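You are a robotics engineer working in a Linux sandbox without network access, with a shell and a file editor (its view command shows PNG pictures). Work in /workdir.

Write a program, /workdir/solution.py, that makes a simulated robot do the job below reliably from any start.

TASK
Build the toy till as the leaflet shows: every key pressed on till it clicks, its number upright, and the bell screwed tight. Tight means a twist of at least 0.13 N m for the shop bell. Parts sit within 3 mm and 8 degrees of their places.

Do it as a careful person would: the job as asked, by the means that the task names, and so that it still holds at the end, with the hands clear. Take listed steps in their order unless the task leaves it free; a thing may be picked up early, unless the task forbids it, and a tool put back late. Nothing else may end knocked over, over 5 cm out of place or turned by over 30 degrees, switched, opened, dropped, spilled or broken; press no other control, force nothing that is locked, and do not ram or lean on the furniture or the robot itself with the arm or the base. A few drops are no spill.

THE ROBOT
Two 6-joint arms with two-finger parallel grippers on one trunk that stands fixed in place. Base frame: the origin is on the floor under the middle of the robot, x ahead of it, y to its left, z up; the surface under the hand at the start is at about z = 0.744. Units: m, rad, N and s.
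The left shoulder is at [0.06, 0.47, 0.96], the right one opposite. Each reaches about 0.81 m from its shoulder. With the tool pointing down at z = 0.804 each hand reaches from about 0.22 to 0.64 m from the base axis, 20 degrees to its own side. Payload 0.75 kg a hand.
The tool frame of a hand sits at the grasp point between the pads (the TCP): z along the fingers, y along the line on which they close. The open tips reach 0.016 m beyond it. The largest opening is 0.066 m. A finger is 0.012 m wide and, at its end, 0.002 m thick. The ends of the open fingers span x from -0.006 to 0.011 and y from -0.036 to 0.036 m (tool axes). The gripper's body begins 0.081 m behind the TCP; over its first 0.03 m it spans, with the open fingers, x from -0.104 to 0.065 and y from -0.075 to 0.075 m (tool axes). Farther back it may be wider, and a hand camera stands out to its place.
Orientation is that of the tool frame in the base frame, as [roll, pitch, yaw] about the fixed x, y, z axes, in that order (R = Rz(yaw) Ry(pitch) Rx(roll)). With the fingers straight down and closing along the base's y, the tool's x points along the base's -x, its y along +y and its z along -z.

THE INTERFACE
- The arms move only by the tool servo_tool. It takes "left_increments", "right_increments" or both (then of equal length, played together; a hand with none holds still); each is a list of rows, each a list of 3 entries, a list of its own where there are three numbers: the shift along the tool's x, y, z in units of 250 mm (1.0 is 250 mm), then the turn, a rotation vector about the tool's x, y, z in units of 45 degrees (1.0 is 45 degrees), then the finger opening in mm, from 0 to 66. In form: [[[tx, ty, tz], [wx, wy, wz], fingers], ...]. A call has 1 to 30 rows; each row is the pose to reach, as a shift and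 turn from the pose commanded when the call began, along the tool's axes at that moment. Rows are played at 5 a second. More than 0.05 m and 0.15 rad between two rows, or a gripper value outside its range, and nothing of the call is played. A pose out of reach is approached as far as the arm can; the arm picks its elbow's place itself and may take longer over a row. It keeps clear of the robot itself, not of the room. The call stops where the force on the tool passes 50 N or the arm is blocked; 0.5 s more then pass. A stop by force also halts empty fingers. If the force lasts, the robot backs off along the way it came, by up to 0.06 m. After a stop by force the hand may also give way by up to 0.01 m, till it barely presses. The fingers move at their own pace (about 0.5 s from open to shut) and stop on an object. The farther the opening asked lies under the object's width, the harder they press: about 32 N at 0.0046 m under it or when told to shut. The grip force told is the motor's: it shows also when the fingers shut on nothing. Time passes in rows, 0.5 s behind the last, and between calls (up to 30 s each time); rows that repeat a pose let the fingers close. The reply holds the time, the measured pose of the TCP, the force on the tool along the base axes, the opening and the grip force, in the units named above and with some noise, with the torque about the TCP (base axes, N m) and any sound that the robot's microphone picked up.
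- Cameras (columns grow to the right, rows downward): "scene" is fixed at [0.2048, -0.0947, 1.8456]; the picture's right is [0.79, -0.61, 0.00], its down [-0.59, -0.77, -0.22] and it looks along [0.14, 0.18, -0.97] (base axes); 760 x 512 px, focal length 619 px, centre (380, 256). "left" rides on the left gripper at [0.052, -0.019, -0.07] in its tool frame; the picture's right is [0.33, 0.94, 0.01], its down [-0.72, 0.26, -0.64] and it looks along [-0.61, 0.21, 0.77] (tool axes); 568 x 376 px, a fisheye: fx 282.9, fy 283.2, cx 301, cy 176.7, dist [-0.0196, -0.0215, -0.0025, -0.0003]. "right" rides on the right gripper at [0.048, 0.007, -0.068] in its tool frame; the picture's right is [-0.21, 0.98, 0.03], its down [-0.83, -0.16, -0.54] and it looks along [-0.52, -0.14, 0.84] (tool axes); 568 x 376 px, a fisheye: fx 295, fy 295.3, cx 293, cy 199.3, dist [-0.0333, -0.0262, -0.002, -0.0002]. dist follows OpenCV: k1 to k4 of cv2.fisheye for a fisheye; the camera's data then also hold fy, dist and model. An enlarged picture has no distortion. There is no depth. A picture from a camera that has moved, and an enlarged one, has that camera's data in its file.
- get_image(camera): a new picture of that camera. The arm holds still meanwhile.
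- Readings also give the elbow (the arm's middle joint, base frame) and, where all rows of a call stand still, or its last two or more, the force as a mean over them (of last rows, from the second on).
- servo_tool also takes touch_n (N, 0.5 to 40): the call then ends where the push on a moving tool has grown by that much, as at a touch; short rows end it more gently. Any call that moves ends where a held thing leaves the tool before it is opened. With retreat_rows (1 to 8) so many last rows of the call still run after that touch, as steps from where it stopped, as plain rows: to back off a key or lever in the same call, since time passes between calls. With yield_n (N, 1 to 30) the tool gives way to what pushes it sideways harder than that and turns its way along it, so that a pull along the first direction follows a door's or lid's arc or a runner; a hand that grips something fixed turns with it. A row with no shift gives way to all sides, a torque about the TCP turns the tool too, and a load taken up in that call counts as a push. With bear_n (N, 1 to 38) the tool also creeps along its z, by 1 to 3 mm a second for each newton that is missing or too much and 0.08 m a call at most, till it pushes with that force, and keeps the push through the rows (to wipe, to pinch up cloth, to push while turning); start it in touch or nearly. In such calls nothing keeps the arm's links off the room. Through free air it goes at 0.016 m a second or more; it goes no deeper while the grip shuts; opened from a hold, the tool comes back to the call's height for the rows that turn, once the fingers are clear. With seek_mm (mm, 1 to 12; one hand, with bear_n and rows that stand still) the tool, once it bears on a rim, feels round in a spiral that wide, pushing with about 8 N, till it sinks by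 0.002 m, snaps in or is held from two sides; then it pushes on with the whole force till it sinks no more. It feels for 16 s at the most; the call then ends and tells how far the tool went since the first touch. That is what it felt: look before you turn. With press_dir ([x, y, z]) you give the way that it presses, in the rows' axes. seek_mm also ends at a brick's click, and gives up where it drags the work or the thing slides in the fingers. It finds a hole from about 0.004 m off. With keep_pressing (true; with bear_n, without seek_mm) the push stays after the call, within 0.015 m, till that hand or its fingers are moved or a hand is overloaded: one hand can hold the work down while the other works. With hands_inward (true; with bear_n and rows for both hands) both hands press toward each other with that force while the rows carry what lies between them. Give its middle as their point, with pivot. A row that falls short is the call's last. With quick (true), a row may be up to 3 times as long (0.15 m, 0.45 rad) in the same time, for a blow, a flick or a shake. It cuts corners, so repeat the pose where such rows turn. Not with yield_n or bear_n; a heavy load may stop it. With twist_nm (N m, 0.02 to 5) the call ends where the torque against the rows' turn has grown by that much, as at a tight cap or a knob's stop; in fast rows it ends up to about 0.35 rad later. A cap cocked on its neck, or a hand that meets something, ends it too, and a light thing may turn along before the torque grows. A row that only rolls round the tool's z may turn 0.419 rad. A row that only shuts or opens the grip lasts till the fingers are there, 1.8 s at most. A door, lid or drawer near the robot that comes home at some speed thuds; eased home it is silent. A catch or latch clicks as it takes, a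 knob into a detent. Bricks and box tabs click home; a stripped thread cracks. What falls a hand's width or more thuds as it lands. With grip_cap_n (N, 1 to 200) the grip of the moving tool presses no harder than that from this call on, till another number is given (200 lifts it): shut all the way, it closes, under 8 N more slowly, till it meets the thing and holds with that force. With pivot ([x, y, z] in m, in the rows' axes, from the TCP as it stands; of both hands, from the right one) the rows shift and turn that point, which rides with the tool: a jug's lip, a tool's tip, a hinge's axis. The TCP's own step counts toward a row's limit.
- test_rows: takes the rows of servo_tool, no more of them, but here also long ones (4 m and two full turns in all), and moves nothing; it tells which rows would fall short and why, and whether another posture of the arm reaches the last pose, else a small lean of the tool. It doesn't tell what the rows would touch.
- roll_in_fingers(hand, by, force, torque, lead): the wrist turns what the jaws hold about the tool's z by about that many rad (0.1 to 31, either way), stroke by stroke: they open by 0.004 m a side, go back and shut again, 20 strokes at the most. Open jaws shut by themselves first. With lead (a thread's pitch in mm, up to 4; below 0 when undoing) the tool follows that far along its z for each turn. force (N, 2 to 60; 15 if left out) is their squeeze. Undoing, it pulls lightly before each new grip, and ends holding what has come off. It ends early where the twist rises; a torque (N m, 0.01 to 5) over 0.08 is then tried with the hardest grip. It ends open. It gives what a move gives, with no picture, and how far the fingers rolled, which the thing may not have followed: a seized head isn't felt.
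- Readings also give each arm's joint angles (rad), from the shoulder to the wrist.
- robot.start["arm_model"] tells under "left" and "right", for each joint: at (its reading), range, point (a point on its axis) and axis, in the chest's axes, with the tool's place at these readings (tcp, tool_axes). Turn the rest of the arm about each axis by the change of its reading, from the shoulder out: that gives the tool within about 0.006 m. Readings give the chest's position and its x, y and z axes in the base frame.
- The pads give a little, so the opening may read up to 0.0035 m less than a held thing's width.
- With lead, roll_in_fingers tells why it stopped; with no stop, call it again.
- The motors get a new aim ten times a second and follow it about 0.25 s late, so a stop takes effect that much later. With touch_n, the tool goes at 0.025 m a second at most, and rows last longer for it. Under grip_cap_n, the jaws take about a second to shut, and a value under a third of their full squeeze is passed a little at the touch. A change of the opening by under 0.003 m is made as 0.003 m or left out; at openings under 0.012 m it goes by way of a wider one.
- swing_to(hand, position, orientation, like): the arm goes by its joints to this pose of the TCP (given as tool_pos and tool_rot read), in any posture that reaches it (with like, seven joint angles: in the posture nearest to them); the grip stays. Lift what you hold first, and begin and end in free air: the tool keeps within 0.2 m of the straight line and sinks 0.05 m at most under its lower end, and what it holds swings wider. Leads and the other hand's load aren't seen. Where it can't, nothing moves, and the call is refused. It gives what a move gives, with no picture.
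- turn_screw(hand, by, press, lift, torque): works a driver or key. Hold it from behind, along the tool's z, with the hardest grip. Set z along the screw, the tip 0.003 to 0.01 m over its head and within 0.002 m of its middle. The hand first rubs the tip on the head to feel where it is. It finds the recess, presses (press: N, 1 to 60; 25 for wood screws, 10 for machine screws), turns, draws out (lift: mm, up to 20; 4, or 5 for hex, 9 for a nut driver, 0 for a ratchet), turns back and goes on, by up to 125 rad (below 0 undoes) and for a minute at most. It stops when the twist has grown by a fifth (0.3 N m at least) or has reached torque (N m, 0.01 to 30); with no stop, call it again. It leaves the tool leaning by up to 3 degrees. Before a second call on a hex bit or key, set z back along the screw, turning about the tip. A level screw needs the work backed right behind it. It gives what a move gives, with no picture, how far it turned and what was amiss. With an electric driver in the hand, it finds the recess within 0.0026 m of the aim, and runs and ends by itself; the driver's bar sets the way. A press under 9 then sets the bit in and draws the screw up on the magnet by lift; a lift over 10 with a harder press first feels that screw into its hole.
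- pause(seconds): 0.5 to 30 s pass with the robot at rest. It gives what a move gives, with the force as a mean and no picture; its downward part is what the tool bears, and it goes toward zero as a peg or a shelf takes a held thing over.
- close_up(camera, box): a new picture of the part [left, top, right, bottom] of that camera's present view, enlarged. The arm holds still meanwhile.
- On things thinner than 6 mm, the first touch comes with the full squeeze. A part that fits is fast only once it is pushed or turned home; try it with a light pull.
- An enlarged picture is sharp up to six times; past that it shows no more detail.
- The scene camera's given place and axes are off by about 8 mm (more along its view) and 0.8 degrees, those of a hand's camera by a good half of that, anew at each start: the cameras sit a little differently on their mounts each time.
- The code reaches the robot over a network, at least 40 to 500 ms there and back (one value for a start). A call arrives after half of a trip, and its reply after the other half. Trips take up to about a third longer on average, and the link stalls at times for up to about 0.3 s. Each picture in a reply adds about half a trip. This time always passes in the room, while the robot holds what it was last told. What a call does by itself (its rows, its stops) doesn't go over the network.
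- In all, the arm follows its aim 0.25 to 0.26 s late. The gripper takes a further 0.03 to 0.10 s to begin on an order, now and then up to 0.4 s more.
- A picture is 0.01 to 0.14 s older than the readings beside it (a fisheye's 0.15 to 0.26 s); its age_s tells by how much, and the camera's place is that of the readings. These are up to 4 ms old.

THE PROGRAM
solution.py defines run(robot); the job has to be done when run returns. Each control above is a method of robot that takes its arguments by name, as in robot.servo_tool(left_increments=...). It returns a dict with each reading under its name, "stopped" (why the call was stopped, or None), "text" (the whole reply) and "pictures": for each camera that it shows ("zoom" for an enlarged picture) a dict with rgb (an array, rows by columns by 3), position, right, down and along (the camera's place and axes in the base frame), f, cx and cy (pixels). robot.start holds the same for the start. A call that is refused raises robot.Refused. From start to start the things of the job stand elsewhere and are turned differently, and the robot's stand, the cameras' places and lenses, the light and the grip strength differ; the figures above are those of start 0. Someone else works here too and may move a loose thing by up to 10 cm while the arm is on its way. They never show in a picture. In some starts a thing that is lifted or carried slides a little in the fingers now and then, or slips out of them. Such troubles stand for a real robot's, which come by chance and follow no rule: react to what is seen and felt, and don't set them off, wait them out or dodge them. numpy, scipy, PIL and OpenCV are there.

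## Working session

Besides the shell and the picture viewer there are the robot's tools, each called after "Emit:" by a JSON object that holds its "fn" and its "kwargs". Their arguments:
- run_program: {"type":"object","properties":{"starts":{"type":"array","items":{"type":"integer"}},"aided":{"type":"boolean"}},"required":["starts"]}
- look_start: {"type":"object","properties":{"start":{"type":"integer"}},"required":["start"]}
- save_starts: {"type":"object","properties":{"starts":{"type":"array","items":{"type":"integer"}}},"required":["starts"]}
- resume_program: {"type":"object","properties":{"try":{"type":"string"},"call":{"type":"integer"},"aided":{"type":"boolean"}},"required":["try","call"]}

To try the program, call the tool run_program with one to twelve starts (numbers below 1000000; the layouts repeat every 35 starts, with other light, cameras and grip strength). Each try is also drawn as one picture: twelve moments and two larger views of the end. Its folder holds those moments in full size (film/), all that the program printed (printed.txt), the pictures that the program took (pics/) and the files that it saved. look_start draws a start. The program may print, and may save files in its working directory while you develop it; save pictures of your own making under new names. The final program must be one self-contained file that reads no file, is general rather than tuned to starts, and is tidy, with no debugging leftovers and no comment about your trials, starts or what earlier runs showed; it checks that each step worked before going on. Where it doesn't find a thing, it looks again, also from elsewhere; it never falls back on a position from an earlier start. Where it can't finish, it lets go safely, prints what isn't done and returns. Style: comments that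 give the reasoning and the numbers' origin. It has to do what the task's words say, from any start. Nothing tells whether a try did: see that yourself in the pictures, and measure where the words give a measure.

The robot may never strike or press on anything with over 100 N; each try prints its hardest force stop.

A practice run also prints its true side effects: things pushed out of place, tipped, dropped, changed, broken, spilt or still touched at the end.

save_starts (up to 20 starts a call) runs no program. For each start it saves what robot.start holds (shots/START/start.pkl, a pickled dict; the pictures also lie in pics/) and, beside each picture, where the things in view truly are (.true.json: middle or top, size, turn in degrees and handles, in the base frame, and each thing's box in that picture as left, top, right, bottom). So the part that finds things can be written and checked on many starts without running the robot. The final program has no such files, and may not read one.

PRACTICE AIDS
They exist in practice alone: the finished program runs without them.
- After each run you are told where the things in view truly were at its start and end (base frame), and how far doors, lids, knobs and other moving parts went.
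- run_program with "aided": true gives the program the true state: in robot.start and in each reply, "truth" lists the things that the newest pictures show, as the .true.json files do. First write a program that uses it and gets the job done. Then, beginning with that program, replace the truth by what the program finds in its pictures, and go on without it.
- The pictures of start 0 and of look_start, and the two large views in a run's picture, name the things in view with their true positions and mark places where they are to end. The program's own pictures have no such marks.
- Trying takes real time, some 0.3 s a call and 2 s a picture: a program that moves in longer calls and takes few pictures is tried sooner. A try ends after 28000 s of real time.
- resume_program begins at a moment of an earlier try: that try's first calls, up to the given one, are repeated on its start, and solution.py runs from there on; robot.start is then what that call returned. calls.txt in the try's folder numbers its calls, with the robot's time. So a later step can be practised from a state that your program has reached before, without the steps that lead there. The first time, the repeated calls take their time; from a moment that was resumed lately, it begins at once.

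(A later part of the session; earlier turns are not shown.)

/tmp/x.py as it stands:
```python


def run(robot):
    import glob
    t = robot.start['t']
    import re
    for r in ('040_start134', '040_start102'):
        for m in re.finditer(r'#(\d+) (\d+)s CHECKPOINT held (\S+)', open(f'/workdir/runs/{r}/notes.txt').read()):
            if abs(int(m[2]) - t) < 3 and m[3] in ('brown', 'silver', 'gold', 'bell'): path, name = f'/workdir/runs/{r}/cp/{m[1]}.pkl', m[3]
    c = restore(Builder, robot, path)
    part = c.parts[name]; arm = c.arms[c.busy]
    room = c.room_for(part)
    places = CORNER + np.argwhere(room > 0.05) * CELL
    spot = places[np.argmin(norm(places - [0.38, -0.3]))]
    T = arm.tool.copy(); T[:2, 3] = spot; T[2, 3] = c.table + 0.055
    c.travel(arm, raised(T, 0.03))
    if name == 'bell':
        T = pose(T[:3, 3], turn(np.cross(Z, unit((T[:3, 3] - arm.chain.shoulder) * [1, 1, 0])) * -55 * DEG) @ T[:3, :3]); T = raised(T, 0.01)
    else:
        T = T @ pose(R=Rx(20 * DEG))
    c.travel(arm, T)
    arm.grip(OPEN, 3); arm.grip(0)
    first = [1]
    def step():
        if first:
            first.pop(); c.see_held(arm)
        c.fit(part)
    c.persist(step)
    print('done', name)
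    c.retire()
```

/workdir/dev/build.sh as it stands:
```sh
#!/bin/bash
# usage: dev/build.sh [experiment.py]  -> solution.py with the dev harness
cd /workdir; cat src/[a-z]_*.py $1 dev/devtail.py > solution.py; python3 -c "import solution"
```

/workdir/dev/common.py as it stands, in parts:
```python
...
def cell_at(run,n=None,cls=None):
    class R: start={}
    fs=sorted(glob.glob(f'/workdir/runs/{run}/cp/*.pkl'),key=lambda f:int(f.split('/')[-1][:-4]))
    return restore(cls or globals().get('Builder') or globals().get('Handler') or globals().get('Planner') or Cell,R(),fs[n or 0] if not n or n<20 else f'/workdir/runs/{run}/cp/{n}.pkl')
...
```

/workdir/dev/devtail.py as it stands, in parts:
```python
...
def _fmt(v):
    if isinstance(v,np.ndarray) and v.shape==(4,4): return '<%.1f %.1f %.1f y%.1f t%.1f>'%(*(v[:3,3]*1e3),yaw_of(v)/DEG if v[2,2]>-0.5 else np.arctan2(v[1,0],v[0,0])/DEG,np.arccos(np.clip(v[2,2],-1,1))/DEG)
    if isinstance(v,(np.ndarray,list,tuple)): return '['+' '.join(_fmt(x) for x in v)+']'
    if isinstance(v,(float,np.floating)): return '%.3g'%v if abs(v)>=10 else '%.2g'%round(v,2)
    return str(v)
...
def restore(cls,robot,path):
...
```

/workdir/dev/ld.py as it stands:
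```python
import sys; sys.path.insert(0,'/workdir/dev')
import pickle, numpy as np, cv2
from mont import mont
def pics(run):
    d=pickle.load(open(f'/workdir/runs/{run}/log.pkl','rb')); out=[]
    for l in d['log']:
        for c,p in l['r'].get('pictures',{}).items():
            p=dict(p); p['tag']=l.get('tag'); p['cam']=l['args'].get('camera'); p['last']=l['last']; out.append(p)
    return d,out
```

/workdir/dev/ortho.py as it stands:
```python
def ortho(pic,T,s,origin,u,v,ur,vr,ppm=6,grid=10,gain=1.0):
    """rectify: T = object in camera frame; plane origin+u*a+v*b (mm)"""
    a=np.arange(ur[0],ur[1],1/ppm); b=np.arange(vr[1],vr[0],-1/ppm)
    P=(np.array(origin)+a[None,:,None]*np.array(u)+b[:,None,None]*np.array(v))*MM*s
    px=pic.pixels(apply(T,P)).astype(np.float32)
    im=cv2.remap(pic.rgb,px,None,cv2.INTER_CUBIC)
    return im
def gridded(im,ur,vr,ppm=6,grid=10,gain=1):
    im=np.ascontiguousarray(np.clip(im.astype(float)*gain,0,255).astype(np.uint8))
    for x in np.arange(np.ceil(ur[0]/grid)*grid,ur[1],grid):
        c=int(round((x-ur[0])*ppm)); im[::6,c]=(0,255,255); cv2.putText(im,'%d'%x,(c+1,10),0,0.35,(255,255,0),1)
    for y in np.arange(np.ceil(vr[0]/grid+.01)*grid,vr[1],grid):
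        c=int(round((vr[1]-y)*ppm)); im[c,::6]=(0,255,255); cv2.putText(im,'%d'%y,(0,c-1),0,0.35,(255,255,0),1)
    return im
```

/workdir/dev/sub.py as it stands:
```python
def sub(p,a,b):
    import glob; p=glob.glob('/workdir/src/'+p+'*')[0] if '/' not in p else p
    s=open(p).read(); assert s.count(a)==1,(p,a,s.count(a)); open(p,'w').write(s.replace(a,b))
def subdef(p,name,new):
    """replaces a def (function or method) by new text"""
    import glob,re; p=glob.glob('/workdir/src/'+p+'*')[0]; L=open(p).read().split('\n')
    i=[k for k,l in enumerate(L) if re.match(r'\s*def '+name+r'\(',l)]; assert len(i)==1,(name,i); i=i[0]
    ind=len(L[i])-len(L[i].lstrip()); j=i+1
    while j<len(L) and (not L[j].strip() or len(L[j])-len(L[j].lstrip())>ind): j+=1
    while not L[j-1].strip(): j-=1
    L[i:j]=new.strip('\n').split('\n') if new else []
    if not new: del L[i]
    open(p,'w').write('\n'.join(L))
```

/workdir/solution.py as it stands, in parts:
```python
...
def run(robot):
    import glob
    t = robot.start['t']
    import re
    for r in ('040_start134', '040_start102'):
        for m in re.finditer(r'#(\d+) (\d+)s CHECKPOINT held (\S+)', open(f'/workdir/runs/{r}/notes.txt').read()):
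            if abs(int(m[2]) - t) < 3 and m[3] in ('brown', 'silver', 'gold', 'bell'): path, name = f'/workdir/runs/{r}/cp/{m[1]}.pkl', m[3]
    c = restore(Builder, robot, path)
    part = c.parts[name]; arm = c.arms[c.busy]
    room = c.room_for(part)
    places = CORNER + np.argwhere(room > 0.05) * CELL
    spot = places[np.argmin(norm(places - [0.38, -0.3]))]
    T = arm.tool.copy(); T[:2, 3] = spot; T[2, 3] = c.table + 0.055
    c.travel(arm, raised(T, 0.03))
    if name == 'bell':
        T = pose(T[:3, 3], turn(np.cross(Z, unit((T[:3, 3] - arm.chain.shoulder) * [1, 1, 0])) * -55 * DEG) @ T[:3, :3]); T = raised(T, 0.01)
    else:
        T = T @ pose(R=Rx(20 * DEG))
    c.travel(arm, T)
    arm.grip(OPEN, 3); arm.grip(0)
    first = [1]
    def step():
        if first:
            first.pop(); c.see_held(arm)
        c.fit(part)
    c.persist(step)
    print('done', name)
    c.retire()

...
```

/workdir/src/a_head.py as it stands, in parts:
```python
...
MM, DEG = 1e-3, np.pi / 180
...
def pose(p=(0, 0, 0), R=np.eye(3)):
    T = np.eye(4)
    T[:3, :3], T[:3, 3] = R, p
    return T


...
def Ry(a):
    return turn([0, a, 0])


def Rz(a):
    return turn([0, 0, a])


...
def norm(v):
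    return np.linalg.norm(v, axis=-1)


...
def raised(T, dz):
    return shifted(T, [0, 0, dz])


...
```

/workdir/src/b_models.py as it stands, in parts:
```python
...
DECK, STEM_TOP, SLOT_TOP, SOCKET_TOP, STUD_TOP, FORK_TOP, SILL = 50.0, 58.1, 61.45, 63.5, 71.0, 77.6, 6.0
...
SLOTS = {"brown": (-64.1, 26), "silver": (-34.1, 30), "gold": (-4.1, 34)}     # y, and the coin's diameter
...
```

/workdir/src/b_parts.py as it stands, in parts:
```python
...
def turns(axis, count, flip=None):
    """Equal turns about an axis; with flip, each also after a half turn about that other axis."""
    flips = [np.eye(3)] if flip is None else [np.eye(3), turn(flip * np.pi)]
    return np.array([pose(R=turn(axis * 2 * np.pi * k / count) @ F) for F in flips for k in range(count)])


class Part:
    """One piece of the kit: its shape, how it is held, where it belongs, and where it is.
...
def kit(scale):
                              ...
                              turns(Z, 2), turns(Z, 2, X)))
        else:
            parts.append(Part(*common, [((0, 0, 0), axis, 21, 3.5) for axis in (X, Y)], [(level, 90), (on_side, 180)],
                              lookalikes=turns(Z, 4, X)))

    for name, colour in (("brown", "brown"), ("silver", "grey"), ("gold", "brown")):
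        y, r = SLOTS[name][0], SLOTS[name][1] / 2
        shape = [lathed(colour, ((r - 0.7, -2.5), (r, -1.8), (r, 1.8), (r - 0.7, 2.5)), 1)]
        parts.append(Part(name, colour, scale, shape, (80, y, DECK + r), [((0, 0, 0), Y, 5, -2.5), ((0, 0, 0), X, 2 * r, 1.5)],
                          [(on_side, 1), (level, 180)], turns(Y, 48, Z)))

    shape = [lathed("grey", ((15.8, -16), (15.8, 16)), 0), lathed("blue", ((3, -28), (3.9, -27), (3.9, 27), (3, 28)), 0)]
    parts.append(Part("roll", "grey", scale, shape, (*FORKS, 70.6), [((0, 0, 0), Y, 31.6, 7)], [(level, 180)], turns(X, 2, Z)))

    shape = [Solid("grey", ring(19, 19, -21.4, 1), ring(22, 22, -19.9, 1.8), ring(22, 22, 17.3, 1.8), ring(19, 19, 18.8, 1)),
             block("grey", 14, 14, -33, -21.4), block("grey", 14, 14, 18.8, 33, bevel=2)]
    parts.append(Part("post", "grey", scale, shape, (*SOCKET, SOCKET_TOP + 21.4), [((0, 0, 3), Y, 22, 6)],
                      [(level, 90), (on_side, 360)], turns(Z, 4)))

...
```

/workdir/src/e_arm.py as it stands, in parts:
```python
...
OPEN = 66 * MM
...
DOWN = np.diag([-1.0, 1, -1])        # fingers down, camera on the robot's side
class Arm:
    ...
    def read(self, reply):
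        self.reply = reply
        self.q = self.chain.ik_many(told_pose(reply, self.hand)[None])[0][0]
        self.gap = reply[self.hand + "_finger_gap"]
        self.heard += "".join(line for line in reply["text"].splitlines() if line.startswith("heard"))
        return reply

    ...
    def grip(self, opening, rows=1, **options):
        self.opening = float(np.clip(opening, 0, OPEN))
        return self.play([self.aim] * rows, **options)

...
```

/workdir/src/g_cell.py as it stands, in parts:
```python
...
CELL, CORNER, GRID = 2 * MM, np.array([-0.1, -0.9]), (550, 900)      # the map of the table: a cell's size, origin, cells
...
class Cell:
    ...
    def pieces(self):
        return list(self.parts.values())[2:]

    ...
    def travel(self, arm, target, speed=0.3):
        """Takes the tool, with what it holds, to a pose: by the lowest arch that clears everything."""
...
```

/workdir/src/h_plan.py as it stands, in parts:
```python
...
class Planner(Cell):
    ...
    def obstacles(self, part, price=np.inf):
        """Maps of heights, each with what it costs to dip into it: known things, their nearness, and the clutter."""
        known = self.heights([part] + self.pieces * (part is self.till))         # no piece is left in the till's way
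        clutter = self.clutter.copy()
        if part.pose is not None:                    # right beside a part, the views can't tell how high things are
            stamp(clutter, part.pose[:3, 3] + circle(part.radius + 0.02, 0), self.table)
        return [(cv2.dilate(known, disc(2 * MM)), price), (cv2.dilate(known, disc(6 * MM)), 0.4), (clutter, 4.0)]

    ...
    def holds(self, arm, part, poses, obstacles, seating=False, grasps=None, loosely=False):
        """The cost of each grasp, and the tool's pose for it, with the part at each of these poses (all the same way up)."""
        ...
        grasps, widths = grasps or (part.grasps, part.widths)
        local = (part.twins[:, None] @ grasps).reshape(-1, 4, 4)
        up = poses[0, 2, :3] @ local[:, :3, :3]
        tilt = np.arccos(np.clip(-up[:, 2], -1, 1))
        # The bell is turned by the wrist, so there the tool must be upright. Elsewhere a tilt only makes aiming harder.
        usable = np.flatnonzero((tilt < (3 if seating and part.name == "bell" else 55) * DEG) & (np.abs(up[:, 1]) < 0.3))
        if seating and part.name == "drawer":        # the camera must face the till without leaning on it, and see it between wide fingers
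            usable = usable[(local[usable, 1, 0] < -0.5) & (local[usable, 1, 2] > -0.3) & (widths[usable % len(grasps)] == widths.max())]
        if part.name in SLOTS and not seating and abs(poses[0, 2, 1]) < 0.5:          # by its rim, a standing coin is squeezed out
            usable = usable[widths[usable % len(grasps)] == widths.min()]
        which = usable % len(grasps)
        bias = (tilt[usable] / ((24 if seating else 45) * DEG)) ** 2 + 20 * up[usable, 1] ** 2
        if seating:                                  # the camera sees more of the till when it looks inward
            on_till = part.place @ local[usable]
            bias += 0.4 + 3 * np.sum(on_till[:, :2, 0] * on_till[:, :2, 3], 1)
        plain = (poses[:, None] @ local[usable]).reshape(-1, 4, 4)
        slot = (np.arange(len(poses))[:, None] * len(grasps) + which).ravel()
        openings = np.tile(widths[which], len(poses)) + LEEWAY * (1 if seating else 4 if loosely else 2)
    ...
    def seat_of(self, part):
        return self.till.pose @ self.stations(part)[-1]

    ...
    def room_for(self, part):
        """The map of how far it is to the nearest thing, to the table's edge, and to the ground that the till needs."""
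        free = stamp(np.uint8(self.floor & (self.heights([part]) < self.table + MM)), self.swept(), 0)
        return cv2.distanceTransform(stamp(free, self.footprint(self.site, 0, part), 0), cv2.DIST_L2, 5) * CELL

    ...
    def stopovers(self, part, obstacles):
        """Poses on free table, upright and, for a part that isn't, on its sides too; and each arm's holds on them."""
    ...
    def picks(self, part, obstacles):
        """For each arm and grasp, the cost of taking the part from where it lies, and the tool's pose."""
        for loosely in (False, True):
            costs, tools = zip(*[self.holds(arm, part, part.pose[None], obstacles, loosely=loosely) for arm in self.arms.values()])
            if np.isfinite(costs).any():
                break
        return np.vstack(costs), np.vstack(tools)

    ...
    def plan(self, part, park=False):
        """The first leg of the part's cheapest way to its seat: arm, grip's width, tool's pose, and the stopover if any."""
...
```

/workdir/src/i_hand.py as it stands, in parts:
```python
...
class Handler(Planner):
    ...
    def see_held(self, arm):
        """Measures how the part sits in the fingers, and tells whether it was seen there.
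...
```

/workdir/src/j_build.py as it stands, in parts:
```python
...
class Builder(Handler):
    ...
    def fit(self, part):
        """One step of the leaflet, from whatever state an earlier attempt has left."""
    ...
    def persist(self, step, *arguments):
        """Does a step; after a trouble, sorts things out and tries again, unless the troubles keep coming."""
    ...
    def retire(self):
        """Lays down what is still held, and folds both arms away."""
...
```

```bash
cd /workdir && ls runs | tail -3; for r in runs/04[12]_*; do grep -v "judge\|see_till\|steer\|tighten" $r/notes.txt | cut -c1-140 | head -60; echo; done
```

```text
040_start134
041_start102
042_start102
#807 1167s   REPLY servo_tool [heard: thud]
#808 1169s TROUBLE the brown coin has slipped out of the fingers
#812 1175s find_till_again 0.96 <358.8 66.8 733.4 y179.0 t0.3>
#818 1184s identify [0.29 -0.17 0.75] 0.16 rack 1
#818 1184s coin silver [-0.39 -0.4 -0.24] 0.89
#818 1184s coin gold [-0.27 -0.43 -1.2] 0.89
#819 1184s identify [0.41 -0.14 0.75] 0.03 brown 1
#819 1184s find brown 1 <416.1 -143.6 735.4 y-0.7 t90.0>
#819 1184s plan brown left inf inf <0.0 0.0 0.0 y0.0 t90.0> None
#819 1184s TROUBLE no hand can take the brown coin from where it lies
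#823 1191s find_till_again 0.91 <357.6 64.7 732.6 y179.4 t0.4>
#825 1194s see_again brown 1 [-0.44 0 0.7 -0 9.6 0]
#825 1194s plan brown left inf inf <0.0 0.0 0.0 y0.0 t90.0> None
#825 1194s TROUBLE no hand can take the brown coin from where it lies
#829 1201s find_till_again 0.91 <357.7 64.7 732.9 y179.3 t0.5>
#831 1204s see_again brown 1 [0.01 0 -0.14 0 31.5 0]
#831 1204s plan brown left inf inf <0.0 0.0 0.0 y0.0 t90.0> None
#831 1204s TROUBLE no hand can take the brown coin from where it lies
#835 1210s find_till_again 0.9 <358.2 64.9 732.8 y179.3 t0.4>
#837 1214s see_again brown 1 [0.21 0 0.01 -0 26.3 0]
#837 1214s plan brown left inf inf <0.0 0.0 0.0 y0.0 t90.0> None
#837 1214s TROUBLE no hand can take the brown coin from where it lies
#841 1220s find_till_again 0.9 <357.9 64.5 732.8 y179.4 t0.4>
#843 1224s see_again brown 1 [-0.06 0 0.07 0 -52.8 -0]
#843 1224s plan brown left inf inf <0.0 0.0 0.0 y0.0 t90.0> None
#843 1224s TROUBLE no hand can take the brown coin from where it lies
#847 1230s find_till_again 0.91 <357.9 64.8 733.0 y179.3 t0.5>
#849 1234s see_again brown 1 [-0.2 0 0.01 0 7.7 0]
#849 1234s plan brown left inf inf <0.0 0.0 0.0 y0.0 t90.0> None
#849 1234s TROUBLE no hand can take the brown coin from where it lies
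#849 1234s Traceback (most recent call last):
  File "solution.py", line 2428, in run
    try: _run(_Rec(robot))
         ~~~~^^^^^^^^^^^^^
  File "solution.py", line 2365, in run
    c.persist(step)
    ~~~~~~~~~^^^^^^
  File "solution.py", line 2293, in persist
    return step(*arguments)
  File "solution.py", line 2364, in step
    c.fit(part)
    ~~~~~^^^^^^
  File "solution.py", line 2266, in fit
    self.place(part)
    ~~~~~~~~~~^^^^^^
  File "solution.py", line 2106, in place
    arm = self.fetch(part)
  File "solution.py", line 1854, in fetch
    arm, width, tool, stopover = self.plan(part, park)
                                 ~~~~~~~~~^^^^^^^^^^^^
  File "solution.py", line 1629, in plan
    raise Trouble(f"no hand can take the {part} from where it lies")
<run_path>.Trouble: no hand can take the brown coin from where it lies


#369 486s TROUBLE the bell has slipped out of the fingers
#375 495s find_till_again 0.97 <359.1 61.8 732.7 y179.7 t0.5>
#378 499s identify [0.4 -0.48 0.75] 0.06 bell 0.91
#378 499s find bell 0.91 <396.8 -471.4 740.1 y2.2 t0.0>
#380 502s see_again display 0.65 [1.6 0.69 0 0 0 2.8]
#380 502s plan bell right 0.05 0.88 <396.8 -471.4 752.7 y-177.8 t180.0> None
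#382 506s see_again bell 0.93 [0.43 0.49 0 0 0 111]
#385 511s grip bell 33.8 35.3 32.7
#386 513s CHECKPOINT held bell
#396 530s slide_in bell 2 <-2.2 0.2 9.4 y149.7 t0.7>
#405 542s slide_in bell 2 <-2.6 -1.4 10.1 y150.1 t1.0>
#410 551s slide_in bell 2 <-1.9 -1.5 10.1 y150.2 t0.8>
#417 561s slide_in bell 2 <0.9 -1.1 1.1 y150.2 t0.1>
#423 567s proud bell 1 <-0.1 0.1 3.5 y0.3 t0.9>
#427 572s proud bell 0.95 <-0.4 -0.1 4.1 y0.1 t2.1>
#432 581s proud bell 0.94 <0.2 -0.3 2.4 y0.2 t2.2>
#449 614s proud bell 0.94 <0.6 -0.5 2.2 y0.2 t2.0>
#466 648s proud bell 0.95 <0.6 -0.4 0.8 y0.1 t1.9>
#481 678s proud bell 0.97 <0.5 -0.4 0.3 y0.2 t1.4>
#499 714s proud bell 0.95 <0.4 -0.5 -0.8 y-0.0 t1.5>
#515 746s proud bell 0.94 <0.5 -0.4 -2.0 y-0.1 t1.4>
#522 758s   REPLY servo_tool [stopped in row 6 (left hand): the torque grew by the amount asked; the commanded pose is now the measured one]
#536 772s proud bell 0.98 <-0.0 -0.4 -4.0 y0.2 t1.8>
#538 772s proud bell 1 <0.0 -0.4 -3.6 y-0.0 t1.6>
```

```bash
cd /workdir && cat > /tmp/t.py <<'EOF'
exec(open('/workdir/dev/common.py').read())
note=lambda *a: print(*[_fmt(v) for v in a])
np.set_printoptions(precision=2)
c=cell_at('040_start102',804); p=c.parts['brown']
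for a in c.arms.values(): a.part=None
p.pose=pose([0.4161,-0.1436,c.table])@p.rests[0][0]
ob=c.obstacles(p); pk=c.picks(p,ob)[0]
d=[c.holds(arm,p,c.seat_of(p)[None],ob,True)[0][0] for arm in c.arms.values()]
d2=[c.holds(arm,p,raised(c.seat_of(p),5*MM)[None],ob,True)[0][0] for arm in c.arms.values()]
poses,costs=c.stopovers(p,ob)
for k,(g,w) in enumerate(zip(p.grasps,p.widths)):
    if w>0.01: print(k,g[:3,2],'w%.0f'%(w*1e3),pk[:,k],np.array(d)[:,k],np.array(d2)[:,k],costs[:,:,k].min(1))
try: c.plan(p)
except Trouble as e: print(e)
EOF
OMP_NUM_THREADS=1 python3 /tmp/t.py
```

```text
1 [ 0.  0. -1.] w27 [inf inf] [0.64  inf] [0.64  inf] [inf inf]
2 [ 0.    0.13 -0.99] w27 [inf inf] [inf inf] [0.72  inf] [inf inf]
3 [ 0.    0.26 -0.97] w27 [inf inf] [inf inf] [1.01 3.97] [inf inf]
4 [ 0.    0.38 -0.92] w27 [inf inf] [inf inf] [1.48 2.95] [inf inf]
5 [ 0.    0.5  -0.87] w27 [inf inf] [inf inf] [2.15 3.14] [inf inf]
6 [ 0.    0.61 -0.79] w27 [inf inf] [inf inf] [3.13 3.74] [inf inf]
7 [ 0.    0.71 -0.71] w27 [inf inf] [inf inf] [4.53 5.11] [inf inf]
8 [ 0.    0.79 -0.61] w27 [inf inf] [inf inf] [inf inf] [inf inf]
9 [ 0.    0.87 -0.5 ] w27 [inf inf] [inf inf] [inf inf] [inf inf]
10 [ 0.    0.92 -0.38] w27 [ inf 0.35] [inf inf] [inf inf] [inf inf]
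11 [ 0.    0.97 -0.26] w27 [ inf 0.18] [inf inf] [inf inf] [inf inf]
12 [ 0.    0.99 -0.13] w27 [ inf 0.07] [inf inf] [inf inf] [inf inf]
13 [ 0.  1. -0.] w27 [ inf 0.06] [inf inf] [inf inf] [inf inf]
14 [0.   0.99 0.13] w27 [ inf 4.11] [inf inf] [inf inf] [inf inf]
15 [0.   0.97 0.26] w27 [ inf 0.44] [inf inf] [inf inf] [inf inf]
16 [0.   0.92 0.38] w27 [inf 0.4] [inf inf] [inf inf] [inf inf]
17 [0.   0.87 0.5 ] w27 [inf inf] [inf inf] [inf inf] [inf inf]
18 [0.   0.79 0.61] w27 [inf inf] [inf inf] [7.66  inf] [inf inf]
19 [0.   0.71 0.71] w27 [inf inf] [inf inf] [5.15 5.46] [inf inf]
20 [0.   0.61 0.79] w27 [inf inf] [inf inf] [3.75 2.99] [inf inf]
21 [0.   0.5  0.87] w27 [inf inf] [inf inf] [2.57 2.14] [inf inf]
22 [0.   0.38 0.92] w27 [inf inf] [inf inf] [1.72 1.88] [inf inf]
23 [0.   0.26 0.97] w27 [inf inf] [inf inf] [1.11 3.31] [inf inf]
24 [0.   0.13 0.99] w27 [inf inf] [inf inf] [0.75  inf] [inf inf]
plan brown left inf inf <0.0 0.0 0.0 y0.0 t90.0> None
no hand can take the brown coin from where it lies
```

```bash
cd /workdir && python3 - <<'EOF'
exec(open('/workdir/dev/sub.py').read())
sub('h_plan','''        if part.name in SLOTS and not seating and abs(poses[0, 2, 1]) < 0.5:          # by its rim, a standing coin is squeezed out
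''','''        if part.name in SLOTS and (seating or part.pose is None or abs(part.pose[2, 1]) < 0.5):      # only a flat coin goes by its rim
''')
sub('b_parts','''        parts.append(Part(name, colour, scale, shape, (80, y, DECK + r), [((0, 0, 0), Y, 5, -2.5), ((0, 0, 0), X, 2 * r, 1.5)],
                          [(on_side, 1), (level, 180)], turns(Y, 48, Z)))
''','''        # By its faces; or, to stand a flat coin up, by its rim with the corners of fingers that lean 45 degrees.
        grips = [((0, 0, 0), Y, 5, -2.5), ((0, 4.2, 0), X, 2 * r, 5)]
        parts.append(Part(name, colour, scale, shape, (80, y, DECK + r), grips, [(on_side, 1), (level, 180)], turns(Y, 48, Z)))
''')
EOF
OMP_NUM_THREADS=1 python3 /tmp/t.py | grep -v "w27 \[inf inf\]"; dev/build.sh /tmp/x.py
```

```text
30 [ 0.   -0.61  0.79] w27 [6.15  inf] [inf inf] [inf inf] [0.72 0.72]
31 [ 0.   -0.71  0.71] w27 [5.79 1.28] [inf inf] [inf inf] [1.03 1.04]
32 [ 0.   -0.79  0.61] w27 [inf 0.9] [inf inf] [inf inf] [inf inf]
33 [ 0.   -0.87  0.5 ] w27 [ inf 0.58] [inf inf] [inf inf] [inf inf]
34 [ 0.   -0.92  0.38] w27 [ inf 0.34] [inf inf] [inf inf] [inf inf]
35 [ 0.   -0.97  0.26] w27 [ inf 0.17] [inf inf] [inf inf] [inf inf]
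36 [ 0.   -0.99  0.13] w27 [ inf 0.07] [inf inf] [inf inf] [inf inf]
37 [ 0. -1.  0.] w27 [ inf 0.06] [inf inf] [inf inf] [inf inf]
38 [ 0.   -0.99 -0.13] w27 [ inf 4.11] [inf inf] [inf inf] [inf inf]
39 [ 0.   -0.97 -0.26] w27 [ inf 0.44] [inf inf] [inf inf] [inf inf]
40 [ 0.   -0.92 -0.38] w27 [ inf 0.46] [inf inf] [inf inf] [inf inf]
41 [ 0.   -0.87 -0.5 ] w27 [ inf 0.52] [inf inf] [inf inf] [inf inf]
42 [ 0.   -0.79 -0.61] w27 [ inf 0.77] [inf inf] [inf inf] [1.76  inf]
43 [ 0.   -0.71 -0.71] w27 [ inf 1.09] [inf inf] [inf inf] [1.34 1.28]
plan brown right 1.1 6.6 <418.7 -153.4 745.3 y105.0 t135.0> <348.0 -84.0 746.3 y90.0 t0.0>
```

Emit:
{"fn": "resume_program", "kwargs": {"try": "040_start102", "call": 804}}

```text
start 102: the program ran to its end; ended at 1260 s after 63 calls; force stops 0; side effects: none; picture: runs/043_start102/film.png
truly, at the start (base frame, m): till body middle [0.464, 0.059, 0.775], turned -9.0 degrees; cash insert middle [0.438, 0.402, 0.753], turned -95.0 degrees; display post middle [0.285, -0.031, 0.769], turned 60.0 degrees; price display middle [0.41, -0.361, 0.756], turned -15.0 degrees; paper roll middle [0.618, -0.177, 0.751], turned -63.0 degrees; gold play coin middle [0.299, -0.21, 0.757], turned 102.0 degrees; silver play coin middle [0.278, -0.115, 0.754], turned 102.0 degrees; brown play coin middle [0.289, -0.164, 0.752], turned 102.0 degrees; number five key middle [0.325, 0.203, 0.743], turned 134.0 degrees; number seven key middle [0.262, 0.396, 0.743], turned -97.0 degrees; number two key middle [0.467, 0.294, 0.743], turned -106.0 degrees; number nine key middle [0.509, 0.194, 0.743], turned -123.0 degrees; number one key middle [0.282, 0.033, 0.743], turned 79.0 degrees; number zero key middle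 [0.253, 0.107, 0.743], turned 129.0 degrees; number eight key middle [0.524, 0.538, 0.743], turned 8.0 degrees; number three key middle [0.583, 0.33, 0.743], turned 80.0 degrees
truly, at the end (base frame, m): till body middle [0.361, 0.063, 0.775], turned 178.0 degrees; cash insert middle [0.362, 0.099, 0.759], turned 178.0 degrees; price display middle [0.41, -0.361, 0.756], turned -15.0 degrees; paper roll middle [0.618, -0.177, 0.751], turned -63.0 degrees; gold play coin middle [0.295, -0.21, 0.757], turned 101.0 degrees; silver play coin middle [0.277, -0.115, 0.755], turned 101.0 degrees; brown play coin middle [0.28, 0.132, 0.8], turned 179.0 degrees; number five key middle [0.411, 0.085, 0.795], turned 179.0 degrees; number seven key middle [0.447, 0.046, 0.795], turned 178.0 degrees; number two key middle [0.412, 0.122, 0.795], turned 178.0 degrees; number nine key middle [0.373, 0.048, 0.795], turned 178.0 degrees; number one key middle [0.449, 0.121, 0.795], turned 178.0 degrees; number zero key middle [0.336, 0.124, 0.795], turned 178.0 degrees; number eight key middle [0.41, 0.047, 0.795], turned 179.0 degrees; number three key middle [0.375, 0.123, 0.795], turned 179.0 degrees; number six key middle [0.374, 0.086, 0.795], turned 179.0 degrees
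the brown coin has slipped out of the fingers
done brown
real 59 s, cpu 3 s, 477 MB
```

```bash
cd /workdir && for r in runs/043_*; do grep -v "judge\|see_till\|tighten" $r/notes.txt | cut -c1-140 | head -60; echo; done
```

```text
#807 1167s   REPLY servo_tool [heard: thud]
#808 1168s TROUBLE the brown coin has slipped out of the fingers
#812 1175s find_till_again 0.95 <358.7 67.2 733.4 y179.0 t0.3>
#818 1184s identify [0.29 -0.17 0.75] 0.16 rack 1
#818 1184s coin silver [-0.41 -0.41 -0.26] 0.91
#818 1184s coin gold [-0.26 -0.42 -1.1] 0.89
#819 1184s identify [0.38 -0.14 0.75] 0.03 brown 1
#819 1184s find brown 1 <386.3 -141.7 735.4 y-1.0 t90.0>
#819 1184s plan brown left 1.6 5.7 <382.5 -137.7 749.9 y134.0 t135.0> <420.0 500.0 746.3 y0.0 t0.0>
#824 1196s see_again brown 0.9 [1.5 0 0.46 0 56.8 0]
#829 1203s steer 3 [-0.17 2.7 -3.6]
#830 1205s grip brown 25.1 27 33.1
#832 1206s see_held brown 1 24.8 [0.56 -0.02 -3.7 -1.8 -0.28 1.9]
#836 1214s see_held brown 1 24.8 [0.02 -0.02 0.04 -0.79 0.14 0.71]
#837 1214s set_down 0
#838 1217s down [-1.2 -0.56 -1.2]
#842 1223s plan brown left 0.02 0.55 <423.3 500.0 765.2 y180.0 t180.0> None
#844 1226s see_again brown 1 [0.36 -0.81 0 0 0 4.4]
#846 1230s steer 0 [1.7 -0.52 0.22]
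#847 1231s grip brown 4.1 5.2 32.9
#849 1233s see_held brown 1 4.1 [-0.59 -0.14 2.1 1.4 0 0.63]
#849 1233s CHECKPOINT held brown
#853 1238s see_held brown 1 4.1 [0.3 -0.03 -0.75 6 0.01 -0.93]
#857 1244s steer 2 [0.04 -0.39 0.36]
#858 1248s slide_in brown 2 <0.0 -0.2 -0.1 y0.1 t0.0>
#864 1253s proud brown 1 <-0.1 0.1 -0.7 y0.3 t0.2>
```

```bash
cd /workdir && grep -n "CHECKPOINT before \(6\|roll\|3\)" runs/040_start134/notes.txt runs/040_start102/notes.txt; cat > /tmp/x.py <<'EOF'


def run(robot):
    import glob
    t = robot.start['t']
    import re
    for r in ('040_start134', '040_start102'):
        for m in re.finditer(r'#(\d+) (\d+)s CHECKPOINT before (\S+)', open(f'/workdir/runs/{r}/notes.txt').read()):
            if abs(int(m[2]) - t) < 1.5: path, name = f'/workdir/runs/{r}/cp/{m[1]}.pkl', m[3]
    c = restore(Builder, robot, path)
    rng = np.random.default_rng(1)
    for part in c.pieces[c.pieces.index(c.parts[name]):]:
        arm = c.persist(c.fetch, part)
        room = c.room_for(part)
        places = CORNER + np.argwhere(room > min(0.07, room.max() - 0.005)) * CELL
        spot = places[np.argmin(norm(places - [0.44, 0.35 * np.sign(arm.chain.shoulder[1])]))]
        away = np.r_[spot - arm.chain.shoulder[:2], 0]
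        T = pose([*spot, c.table + 0.075], Rz(np.arctan2(away[1], away[0])) @ Ry(-60 * DEG) @ Rz(rng.choice([0, 0, 0.6, -0.6])) @ DOWN)
        c.travel(arm, T)
        arm.grip(OPEN, 3); arm.grip(0); note('DROPPED', part.name)
        first = [1]
        def step():
            if first:
                first.pop(); c.see_held(arm)
            c.fit(part)
        try:
            c.persist(step)
            print('done', part.name)
        except Trouble as e:
            print('FAILED', part.name)
            if part.pose is None: part.pose = pose([0.6, 0.8, c.table])
    c.retire()
EOF
dev/build.sh /tmp/x.py
```

```text
runs/040_start134/notes.txt:442:#693 1036s CHECKPOINT before 6
runs/040_start134/notes.txt:494:#768 1152s CHECKPOINT before 3
runs/040_start134/notes.txt:599:#911 1375s CHECKPOINT before roll
runs/040_start102/notes.txt:386:#625 891s CHECKPOINT before 6
runs/040_start102/notes.txt:458:#721 1032s CHECKPOINT before 3
runs/040_start102/notes.txt:557:#866 1247s CHECKPOINT before roll
```

Emit:
{"fn": "resume_program", "kwargs": {"try": "040_start102", "call": 625}}

```text
start 102: the program ran to its end; ended at 4333 s after 1892 calls; force stops 0; side effects: till display is still touched; picture: runs/044_start102/film.png
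truly, at the start (base frame, m): till body middle [0.464, 0.059, 0.775], turned -9.0 degrees; cash insert middle [0.438, 0.402, 0.753], turned -95.0 degrees; display post middle [0.285, -0.031, 0.769], turned 60.0 degrees; price display middle [0.41, -0.361, 0.756], turned -15.0 degrees; paper roll middle [0.618, -0.177, 0.751], turned -63.0 degrees; gold play coin middle [0.299, -0.21, 0.757], turned 102.0 degrees; silver play coin middle [0.278, -0.115, 0.754], turned 102.0 degrees; brown play coin middle [0.289, -0.164, 0.752], turned 102.0 degrees; number five key middle [0.325, 0.203, 0.743], turned 134.0 degrees; number seven key middle [0.262, 0.396, 0.743], turned -97.0 degrees; number two key middle [0.467, 0.294, 0.743], turned -106.0 degrees; number nine key middle [0.509, 0.194, 0.743], turned -123.0 degrees; number one key middle [0.282, 0.033, 0.743], turned 79.0 degrees; number zero key middle [0.253, 0.107, 0.743], turned 129.0 degrees; number eight key middle [0.524, 0.538, 0.743], turned 8.0 degrees; number three key middle [0.583, 0.33, 0.743], turned 80.0 degrees
truly, at the end (base frame, m): till body middle [0.361, 0.063, 0.775], turned 179.0 degrees; cash insert middle [0.362, 0.099, 0.759], turned 179.0 degrees; display post middle [0.409, 0.0, 0.822], turned -1.0 degrees; price display middle [0.36, -0.509, 0.778], turned 50.0 degrees; paper roll middle [0.28, 0.011, 0.807], turned 179.0 degrees; gold play coin middle [0.278, 0.069, 0.804], turned -2.0 degrees; silver play coin middle [0.278, 0.101, 0.802], turned 179.0 degrees; brown play coin middle [0.281, 0.131, 0.8], turned -2.0 degrees; number five key middle [0.411, 0.084, 0.795], turned 179.0 degrees; number seven key middle [0.447, 0.046, 0.795], turned 179.0 degrees; number two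 key middle [0.232, 0.211, 0.746], turned 133.0 degrees; number nine key middle [0.373, 0.048, 0.795], turned 178.0 degrees; number one key middle [0.449, 0.121, 0.795], turned 179.0 degrees; number zero key middle [0.336, 0.124, 0.795], turned 179.0 degrees; number eight key middle [0.41, 0.047, 0.795], turned 179.0 degrees; number three key middle [0.375, 0.123, 0.795], turned 179.0 degrees
the key 6 has slipped out of the fingers
the key 6 is not to be found
the key 6 is not to be found
the key 6 is not to be found
the key 6 is not to be found
the key 6 is not to be found
FAILED 6
the key 1 has slipped out of the fingers
done 1
the key 2 has slipped out of the fingers
no hand can take the key 2 from where it lies
no hand can take the key 2 from where it lies
no hand can take the key 2 from where it lies
no hand can take the key 2 from where it lies
no hand can take the key 2 from where it lies
FAILED 2
the key 3 has slipped out of the fingers
done 3
the key 0 has slipped out of the fingers
done 0
the key total has slipped out of the fingers
done total
the brown coin has slipped out of the fingers
done brown
the silver coin has slipped out of the fingers
done silver
the gold coin has slipped out of the fingers
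done gold
the roll has slipped out of the fingers
done roll
the post has slipped out of the fingers
done post
EXC [:3, 3]
                                ~^^^^^^^^
TypeError: 'NoneType' object is not subscriptable

real 3226 s, cpu 1030 s, 474 MB
```

```bash
cd /workdir && for r in runs/044_*; do grep "DROP\|TROUBLE\| find \|plan\|Trace" $r/notes.txt | grep -v "slipped" | cut -c1-140 | head -90; echo; done
```

```text
#625 0s plan 6 left 0.24 0.72 <310.0 396.8 753.2 y102.7 t180.0> None
#637 911s DROPPED 6
#756 1100s find 6 0.57 <244.4 244.2 740.6 y7.3 t0.0>
#756 1100s plan 6 left 0.29 0.77 <241.2 243.7 753.2 y7.3 t180.0> None
#877 1376s find 6 0 None
#877 1376s TROUBLE the key 6 is not to be found
#969 1628s find 6 0 None
#969 1628s TROUBLE the key 6 is not to be found
#1069 1795s find 6 0.56 <244.7 244.0 740.6 y7.3 t0.0>
#1077 1808s plan 6 left 0.29 0.77 <241.4 243.6 753.2 y7.3 t180.0> None
#1195 2084s find 6 0 None
#1195 2084s TROUBLE the key 6 is not to be found
#1286 2326s find 6 0 None
#1286 2326s TROUBLE the key 6 is not to be found
#1383 2485s find 6 0.57 <244.5 244.1 740.6 y7.2 t0.0>
#1391 2498s plan 6 left 0.29 0.77 <241.2 243.7 753.2 y7.2 t180.0> None
#1514 2754s find 6 0 None
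#1514 2754s TROUBLE the key 6 is not to be found
#1604 2984s find 6 0 None
#1604 2984s TROUBLE the key 6 is not to be found
#1604 2984s plan 1 left 0.04 0.76 <419.0 517.7 753.2 y-119.8 t180.0> None
#1616 3008s DROPPED 1
#1667 3049s find 1 0.65 <266.7 217.5 743.6 y46.6 t90.0>
#1667 3049s plan 1 left 0.05 8.3 <270.2 214.1 755.7 y136.6 t172.5> <380.0 228.0 743.6 y150.0 t90.0>
#1684 3079s plan 1 left 1.4 5.6 <383.3 233.7 754.9 y60.0 t135.0> <420.0 484.0 740.6 y180.0 t0.0>
#1688 3087s plan 1 left 0.06 7.3 <376.5 224.5 756.3 y61.0 t180.0> <380.0 228.0 743.6 y-30.0 t90.0>
#1704 3112s plan 1 left 1.8 4.6 <384.0 235.0 753.9 y60.0 t127.5> None
#1729 3152s plan 2 left 0.09 0.84 <533.1 267.1 753.2 y149.4 t180.0> None
#1743 3176s DROPPED 2
#1863 3327s find 2 0.48 <168.3 183.3 740.6 y0.8 t180.0>
#1863 3327s plan 2 left inf inf <0.0 0.0 0.0 y0.0 t90.0> None
#1863 3327s TROUBLE no hand can take the key 2 from where it lies
#1867 3334s plan 2 left inf inf <0.0 0.0 0.0 y0.0 t90.0> None
#1867 3334s TROUBLE no hand can take the key 2 from where it lies
#1871 3339s plan 2 left inf inf <0.0 0.0 0.0 y0.0 t90.0> None
#1871 3339s TROUBLE no hand can take the key 2 from where it lies
#1875 3344s plan 2 left inf inf <0.0 0.0 0.0 y0.0 t90.0> None
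#1875 3344s TROUBLE no hand can take the key 2 from where it lies
#1879 3349s plan 2 left inf inf <0.0 0.0 0.0 y0.0 t90.0> None
#1879 3349s TROUBLE no hand can take the key 2 from where it lies
#1883 3354s plan 2 left inf inf <0.0 0.0 0.0 y0.0 t90.0> None
#1883 3354s TROUBLE no hand can take the key 2 from where it lies
#1883 3354s plan 3 left 0.4 2.5 <575.1 336.8 753.5 y170.2 t157.5> None
#1891 3367s find 3 0.96 <624.6 274.1 740.6 y81.0 t0.0>
#1891 3367s plan 3 left 1.1 3.8 <615.5 275.5 749.9 y-9.0 t150.0> None
#1905 3396s DROPPED 3
#1932 3427s find 2 0.77 <227.4 212.8 743.6 y135.2 t90.0>
#1969 3461s find 3 0.65 <283.5 268.0 743.6 y165.7 t90.0>
#1969 3461s plan 3 left 1.1 5.5 <286.3 279.0 750.2 y-104.3 t135.0> <420.0 484.0 740.6 y180.0 t0.0>
#1987 3490s plan 3 left 0.03 0.46 <423.3 484.0 753.2 y180.0 t180.0> None
#1990 3495s plan 3 left 0.09 0.73 <418.9 486.3 753.2 y-89.4 t180.0> None
#2016 3534s plan 0 left 0.14 0.68 <342.2 522.8 753.2 y149.3 t180.0> None
#2027 3553s DROPPED 0
#2040 3569s find 0 0.97 <261.3 209.4 740.6 y149.9 t0.0>
#2040 3569s plan 0 left 0.06 0.6 <264.2 207.7 753.2 y149.9 t180.0> None
#2062 3600s plan total left 0.04 0.53 <422.5 561.7 753.2 y148.9 t180.0> None
#2075 3622s DROPPED total
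#2101 3657s find total 0.73 <273.4 202.8 743.6 y170.1 t90.0>
#2101 3657s plan total left 1.6 9.6 <278.8 205.2 758.5 y168.5 t165.9> <420.0 500.0 743.6 y-90.0 t90.0>
#2118 3684s plan total left 1 5.4 <420.0 488.7 750.2 y90.0 t135.0> <388.0 244.0 740.6 y60.0 t0.0>
#2135 3710s plan total left 0.02 0.52 <390.9 242.4 753.2 y150.0 t180.0> None
#2160 3750s plan brown left 0.93 1.5 <287.7 -157.3 768.3 y103.2 t150.0> None
#2174 3776s DROPPED brown
#2186 3793s find brown 0.97 <352.4 212.0 735.4 y0.6 t90.0>
#2186 3793s plan brown left 1 5.4 <357.4 220.9 745.3 y-119.4 t135.0> <396.0 228.0 746.3 y150.0 t0.0>
#2203 3820s plan brown left 0.02 0.54 <398.9 226.4 765.2 y150.0 t180.0> None
#2228 3856s plan silver left 0.47 0.99 <277.2 -113.3 771.2 y102.8 t157.5> None
#2242 3881s DROPPED silver
#2259 3897s find silver 0.97 <333.0 213.7 735.4 y4.2 t90.0>
#2259 3897s plan silver left 1 5.4 <338.6 222.2 745.3 y-123.3 t135.0> <404.0 228.0 748.3 y150.0 t0.0>
#2279 3939s plan silver left 0.02 0.53 <406.9 226.4 767.2 y150.0 t180.0> None
#2282 3945s plan silver left 0.02 0.53 <414.6 222.0 767.2 y150.4 t180.0> None
#2302 3974s plan gold right 0.05 1.5 <297.0 -208.5 773.4 y-77.8 t179.0> None
#2307 3984s plan gold right 0.04 1.5 <288.0 -207.4 773.5 y-79.9 t179.8> None
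#2319 4005s DROPPED gold
#2333 4032s find gold 1 <320.5 -190.6 735.4 y2.8 t90.0>
#2333 4032s plan gold right 1.6 6.6 <330.5 -188.8 745.3 y-169.7 t135.0> <356.0 -116.0 750.4 y30.0 t0.0>
#2350 4071s plan gold right 0.03 1.3 <358.9 -114.3 769.3 y-150.0 t180.0> None
#2372 4102s plan roll right 2.2 2.8 <615.6 -179.6 761.0 y117.2 t168.0> None
#2389 4131s DROPPED roll
#2402 4158s find roll 1 <360.6 -156.0 749.2 y114.6 t0.0>
#2402 4158s plan roll right 0.05 0.66 <359.2 -153.0 758.2 y-65.4 t180.0> None
#2421 4186s plan post left 0.06 1 <485.0 613.7 780.5 y-120.0 t172.5> None
#2434 4210s DROPPED post
#2455 4236s find post 0.76 <310.4 253.1 744.2 y35.8 t90.0>
#2455 4236s plan post left 0.05 7.6 <314.2 247.9 754.3 y125.8 t180.0> <380.0 252.0 744.2 y150.0 t90.0>
#2472 4262s plan post left 1.8 5 <384.5 259.9 753.0 y60.0 t127.5> None
#2499 4303s plan display right 0.13 1.9 <418.5 -362.1 765.4 y165.5 t165.0> None
#2516 4332s DROPPED display
#2517 4332s Traceback (most recent call last):
```

```bash
cd /workdir && awk -F'[# ]' '($2>=637 && $2<=762) || ($2>=1743 && $2<=1863)' runs/044_start102/notes.txt | grep "identify\|see_again\|judge" | grep -v "identify.* 0$" | cut -c1-120 | head -60
```

```text
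#647 924s judge 6 <244.8 244.8 740.6 y6.7 t0.0> 1 1 1 1.4
#648 924s judge 6 <244.8 244.8 740.6 y6.7 t0.0> 1 1 1 1.4
#649 924s judge 6 <244.8 244.8 740.6 y6.7 t0.0> 1 1 1 1.4
#650 924s judge 6 <244.8 244.8 740.6 y6.8 t0.0> 1 1 1 1.4
#651 924s judge 6 <244.8 244.8 740.6 y6.7 t0.0> 1 1 1 1.4
#655 938s judge 6 <245.5 244.5 740.6 y6.5 t0.0> 1 1 1 0.89
#656 938s judge 6 <245.5 244.7 740.6 y6.5 t0.0> 0.99 1 1 0.89
#657 938s judge 6 <245.5 244.7 740.6 y6.5 t0.0> 1 1 1 0.88
#658 938s judge 6 <245.5 244.7 740.6 y6.5 t0.0> 1 1 1 0.89
#659 938s judge 6 <245.5 244.7 740.6 y6.5 t0.0> 1 1 1 0.89
#664 951s judge 6 <244.0 243.9 740.6 y6.8 t0.0> 1 1 0.65 1.4
#665 951s judge 6 <244.1 243.8 740.6 y6.6 t0.0> 1 1 0.65 1.4
#666 951s judge 6 <244.0 243.9 740.6 y6.8 t0.0> 1 1 0.65 1.4
#667 951s judge 6 <244.0 243.9 740.6 y6.8 t0.0> 1 1 0.64 1.5
#668 951s judge 6 <244.0 243.9 740.6 y6.8 t0.0> 1 1 0.64 1.4
#669 951s judge 6 <244.0 243.9 740.6 y6.8 t0.0> 1 1 0.64 1.4
#674 967s judge 6 <243.8 245.2 740.6 y6.7 t0.0> 1 1 1 1.1
#675 967s judge 6 <243.8 245.3 740.6 y6.6 t0.0> 1 1 1 1.1
#676 967s judge 6 <243.8 245.3 740.6 y6.6 t0.0> 1 1 1 1.1
#677 967s judge 6 <243.8 245.3 740.6 y6.6 t0.0> 1 1 1 1.1
#678 967s judge 6 <243.9 245.2 740.6 y6.6 t0.0> 1 1 1 1.1
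#681 979s judge 6 <244.4 244.1 740.6 y7.3 t0.0> 1 0.87 1 1.4
#682 979s judge 6 <244.4 244.2 740.6 y7.4 t0.0> 1 0.87 1 1.4
#682 979s identify [0.24 0.24 0.74] 0.03 6 0.56
#683 979s judge 6 <244.4 244.2 740.6 y7.3 t0.0> 1 0.87 1 1.4
#683 979s identify [0.24 0.24 0.74] 0.03 6 0.57
#684 979s judge 6 <244.4 244.2 740.6 y7.3 t0.0> 1 0.87 1 1.4
#684 979s identify [0.24 0.24 0.74] 0.03 6 0.57
#685 979s judge 6 <244.4 244.2 740.6 y7.4 t0.0> 1 0.87 1 1.4
#685 979s identify [0.24 0.24 0.74] 0.03 6 0.56
#688 992s judge 6 <245.7 244.8 740.6 y6.7 t0.0> 1 1 1 1.4
#692 997s judge 6 <246.0 244.3 740.6 y6.7 t0.0> 0.97 1 1 1.1
#697 1004s judge 6 <244.6 243.9 740.6 y6.7 t0.0> 1 1 0.6 1.5
#698 1004s judge 6 <244.6 243.9 740.6 y6.8 t0.0> 1 1 0.6 1.5
#703 1013s judge 6 <244.7 245.2 740.6 y6.5 t0.0> 1 1 1 1.1
#706 1017s judge 6 <245.0 245.2 740.6 y6.3 t0.0> 1 1 1 1.2
#722 1042s judge 6 <243.5 244.7 740.6 y7.9 t0.0> 1 1 1 0.73
#761 1108s judge 6 <244.3 244.0 740.6 y6.5 t0.0> 0.99 1 0.98 1.4
#761 1108s judge 6 <244.3 244.0 740.6 y6.5 t0.0> 0.98 1 0.98 1.4
#761 1108s judge 6 <244.3 244.0 740.6 y6.5 t0.0> 0.98 1 0.98 1.4
#761 1108s judge 6 <244.3 244.0 740.6 y6.5 t0.0> 0.98 1 0.98 1.4
#761 1108s judge 6 <244.3 244.0 740.6 y6.5 t0.0> 0.98 1 0.98 1.4
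#761 1108s judge 6 <244.3 244.0 740.6 y6.5 t0.0> 0.98 1 0.98 1.4
#761 1108s see_again 6 0 [-0.13 -0.17 0 3.14e+03 -22.5 -0]
#1753 3189s judge 2 <180.4 80.4 743.6 y121.4 t90.0> 0.72 1 1 0.26
#1756 3189s judge 2 <244.7 245.2 740.6 y5.1 t0.0> 1 1 0 1.4
#1757 3189s judge 2 <244.7 245.2 740.6 y5.1 t0.0> 1 1 0 1.4
#1758 3189s judge 2 <244.7 245.2 740.6 y5.1 t0.0> 1 1 0 1.4
#1759 3189s judge 2 <178.9 78.5 743.6 y179.2 t90.0> 0.79 1 1 0.26
#1759 3189s identify [0.18 0.08 0.74] 0.03 2 0.32
#1768 3212s judge 2 <172.0 149.5 743.6 y4.1 t90.0> 0.83 1 1 0.18
#1768 3212s identify [0.17 0.15 0.75] 0.04 2 0.38
#1769 3212s judge 2 <172.4 -136.8 743.6 y94.2 t90.0> 0.88 0.85 1 1.2
#1769 3212s identify [0.16 -0.14 0.75] 0.05 2 0.37
#1770 3212s judge 2 <168.1 200.1 740.6 y0.6 t0.0> 0.82 0.5 1 0.26
#1770 3212s identify [0.18 0.2 0.75] 0.03 2 0.18
#1776 3212s judge 2 <168.3 183.3 740.6 y0.8 t0.0> 0.91 0.99 1 0.27
#1776 3212s identify [0.18 0.18 0.75] 0.01 2 0.48
#1778 3212s judge 2 <170.0 193.8 743.6 y92.3 t90.0> 0.9 0.96 1 0.28
#1778 3212s identify [0.16 0.2 0.75] 0.01 2 0.45
```

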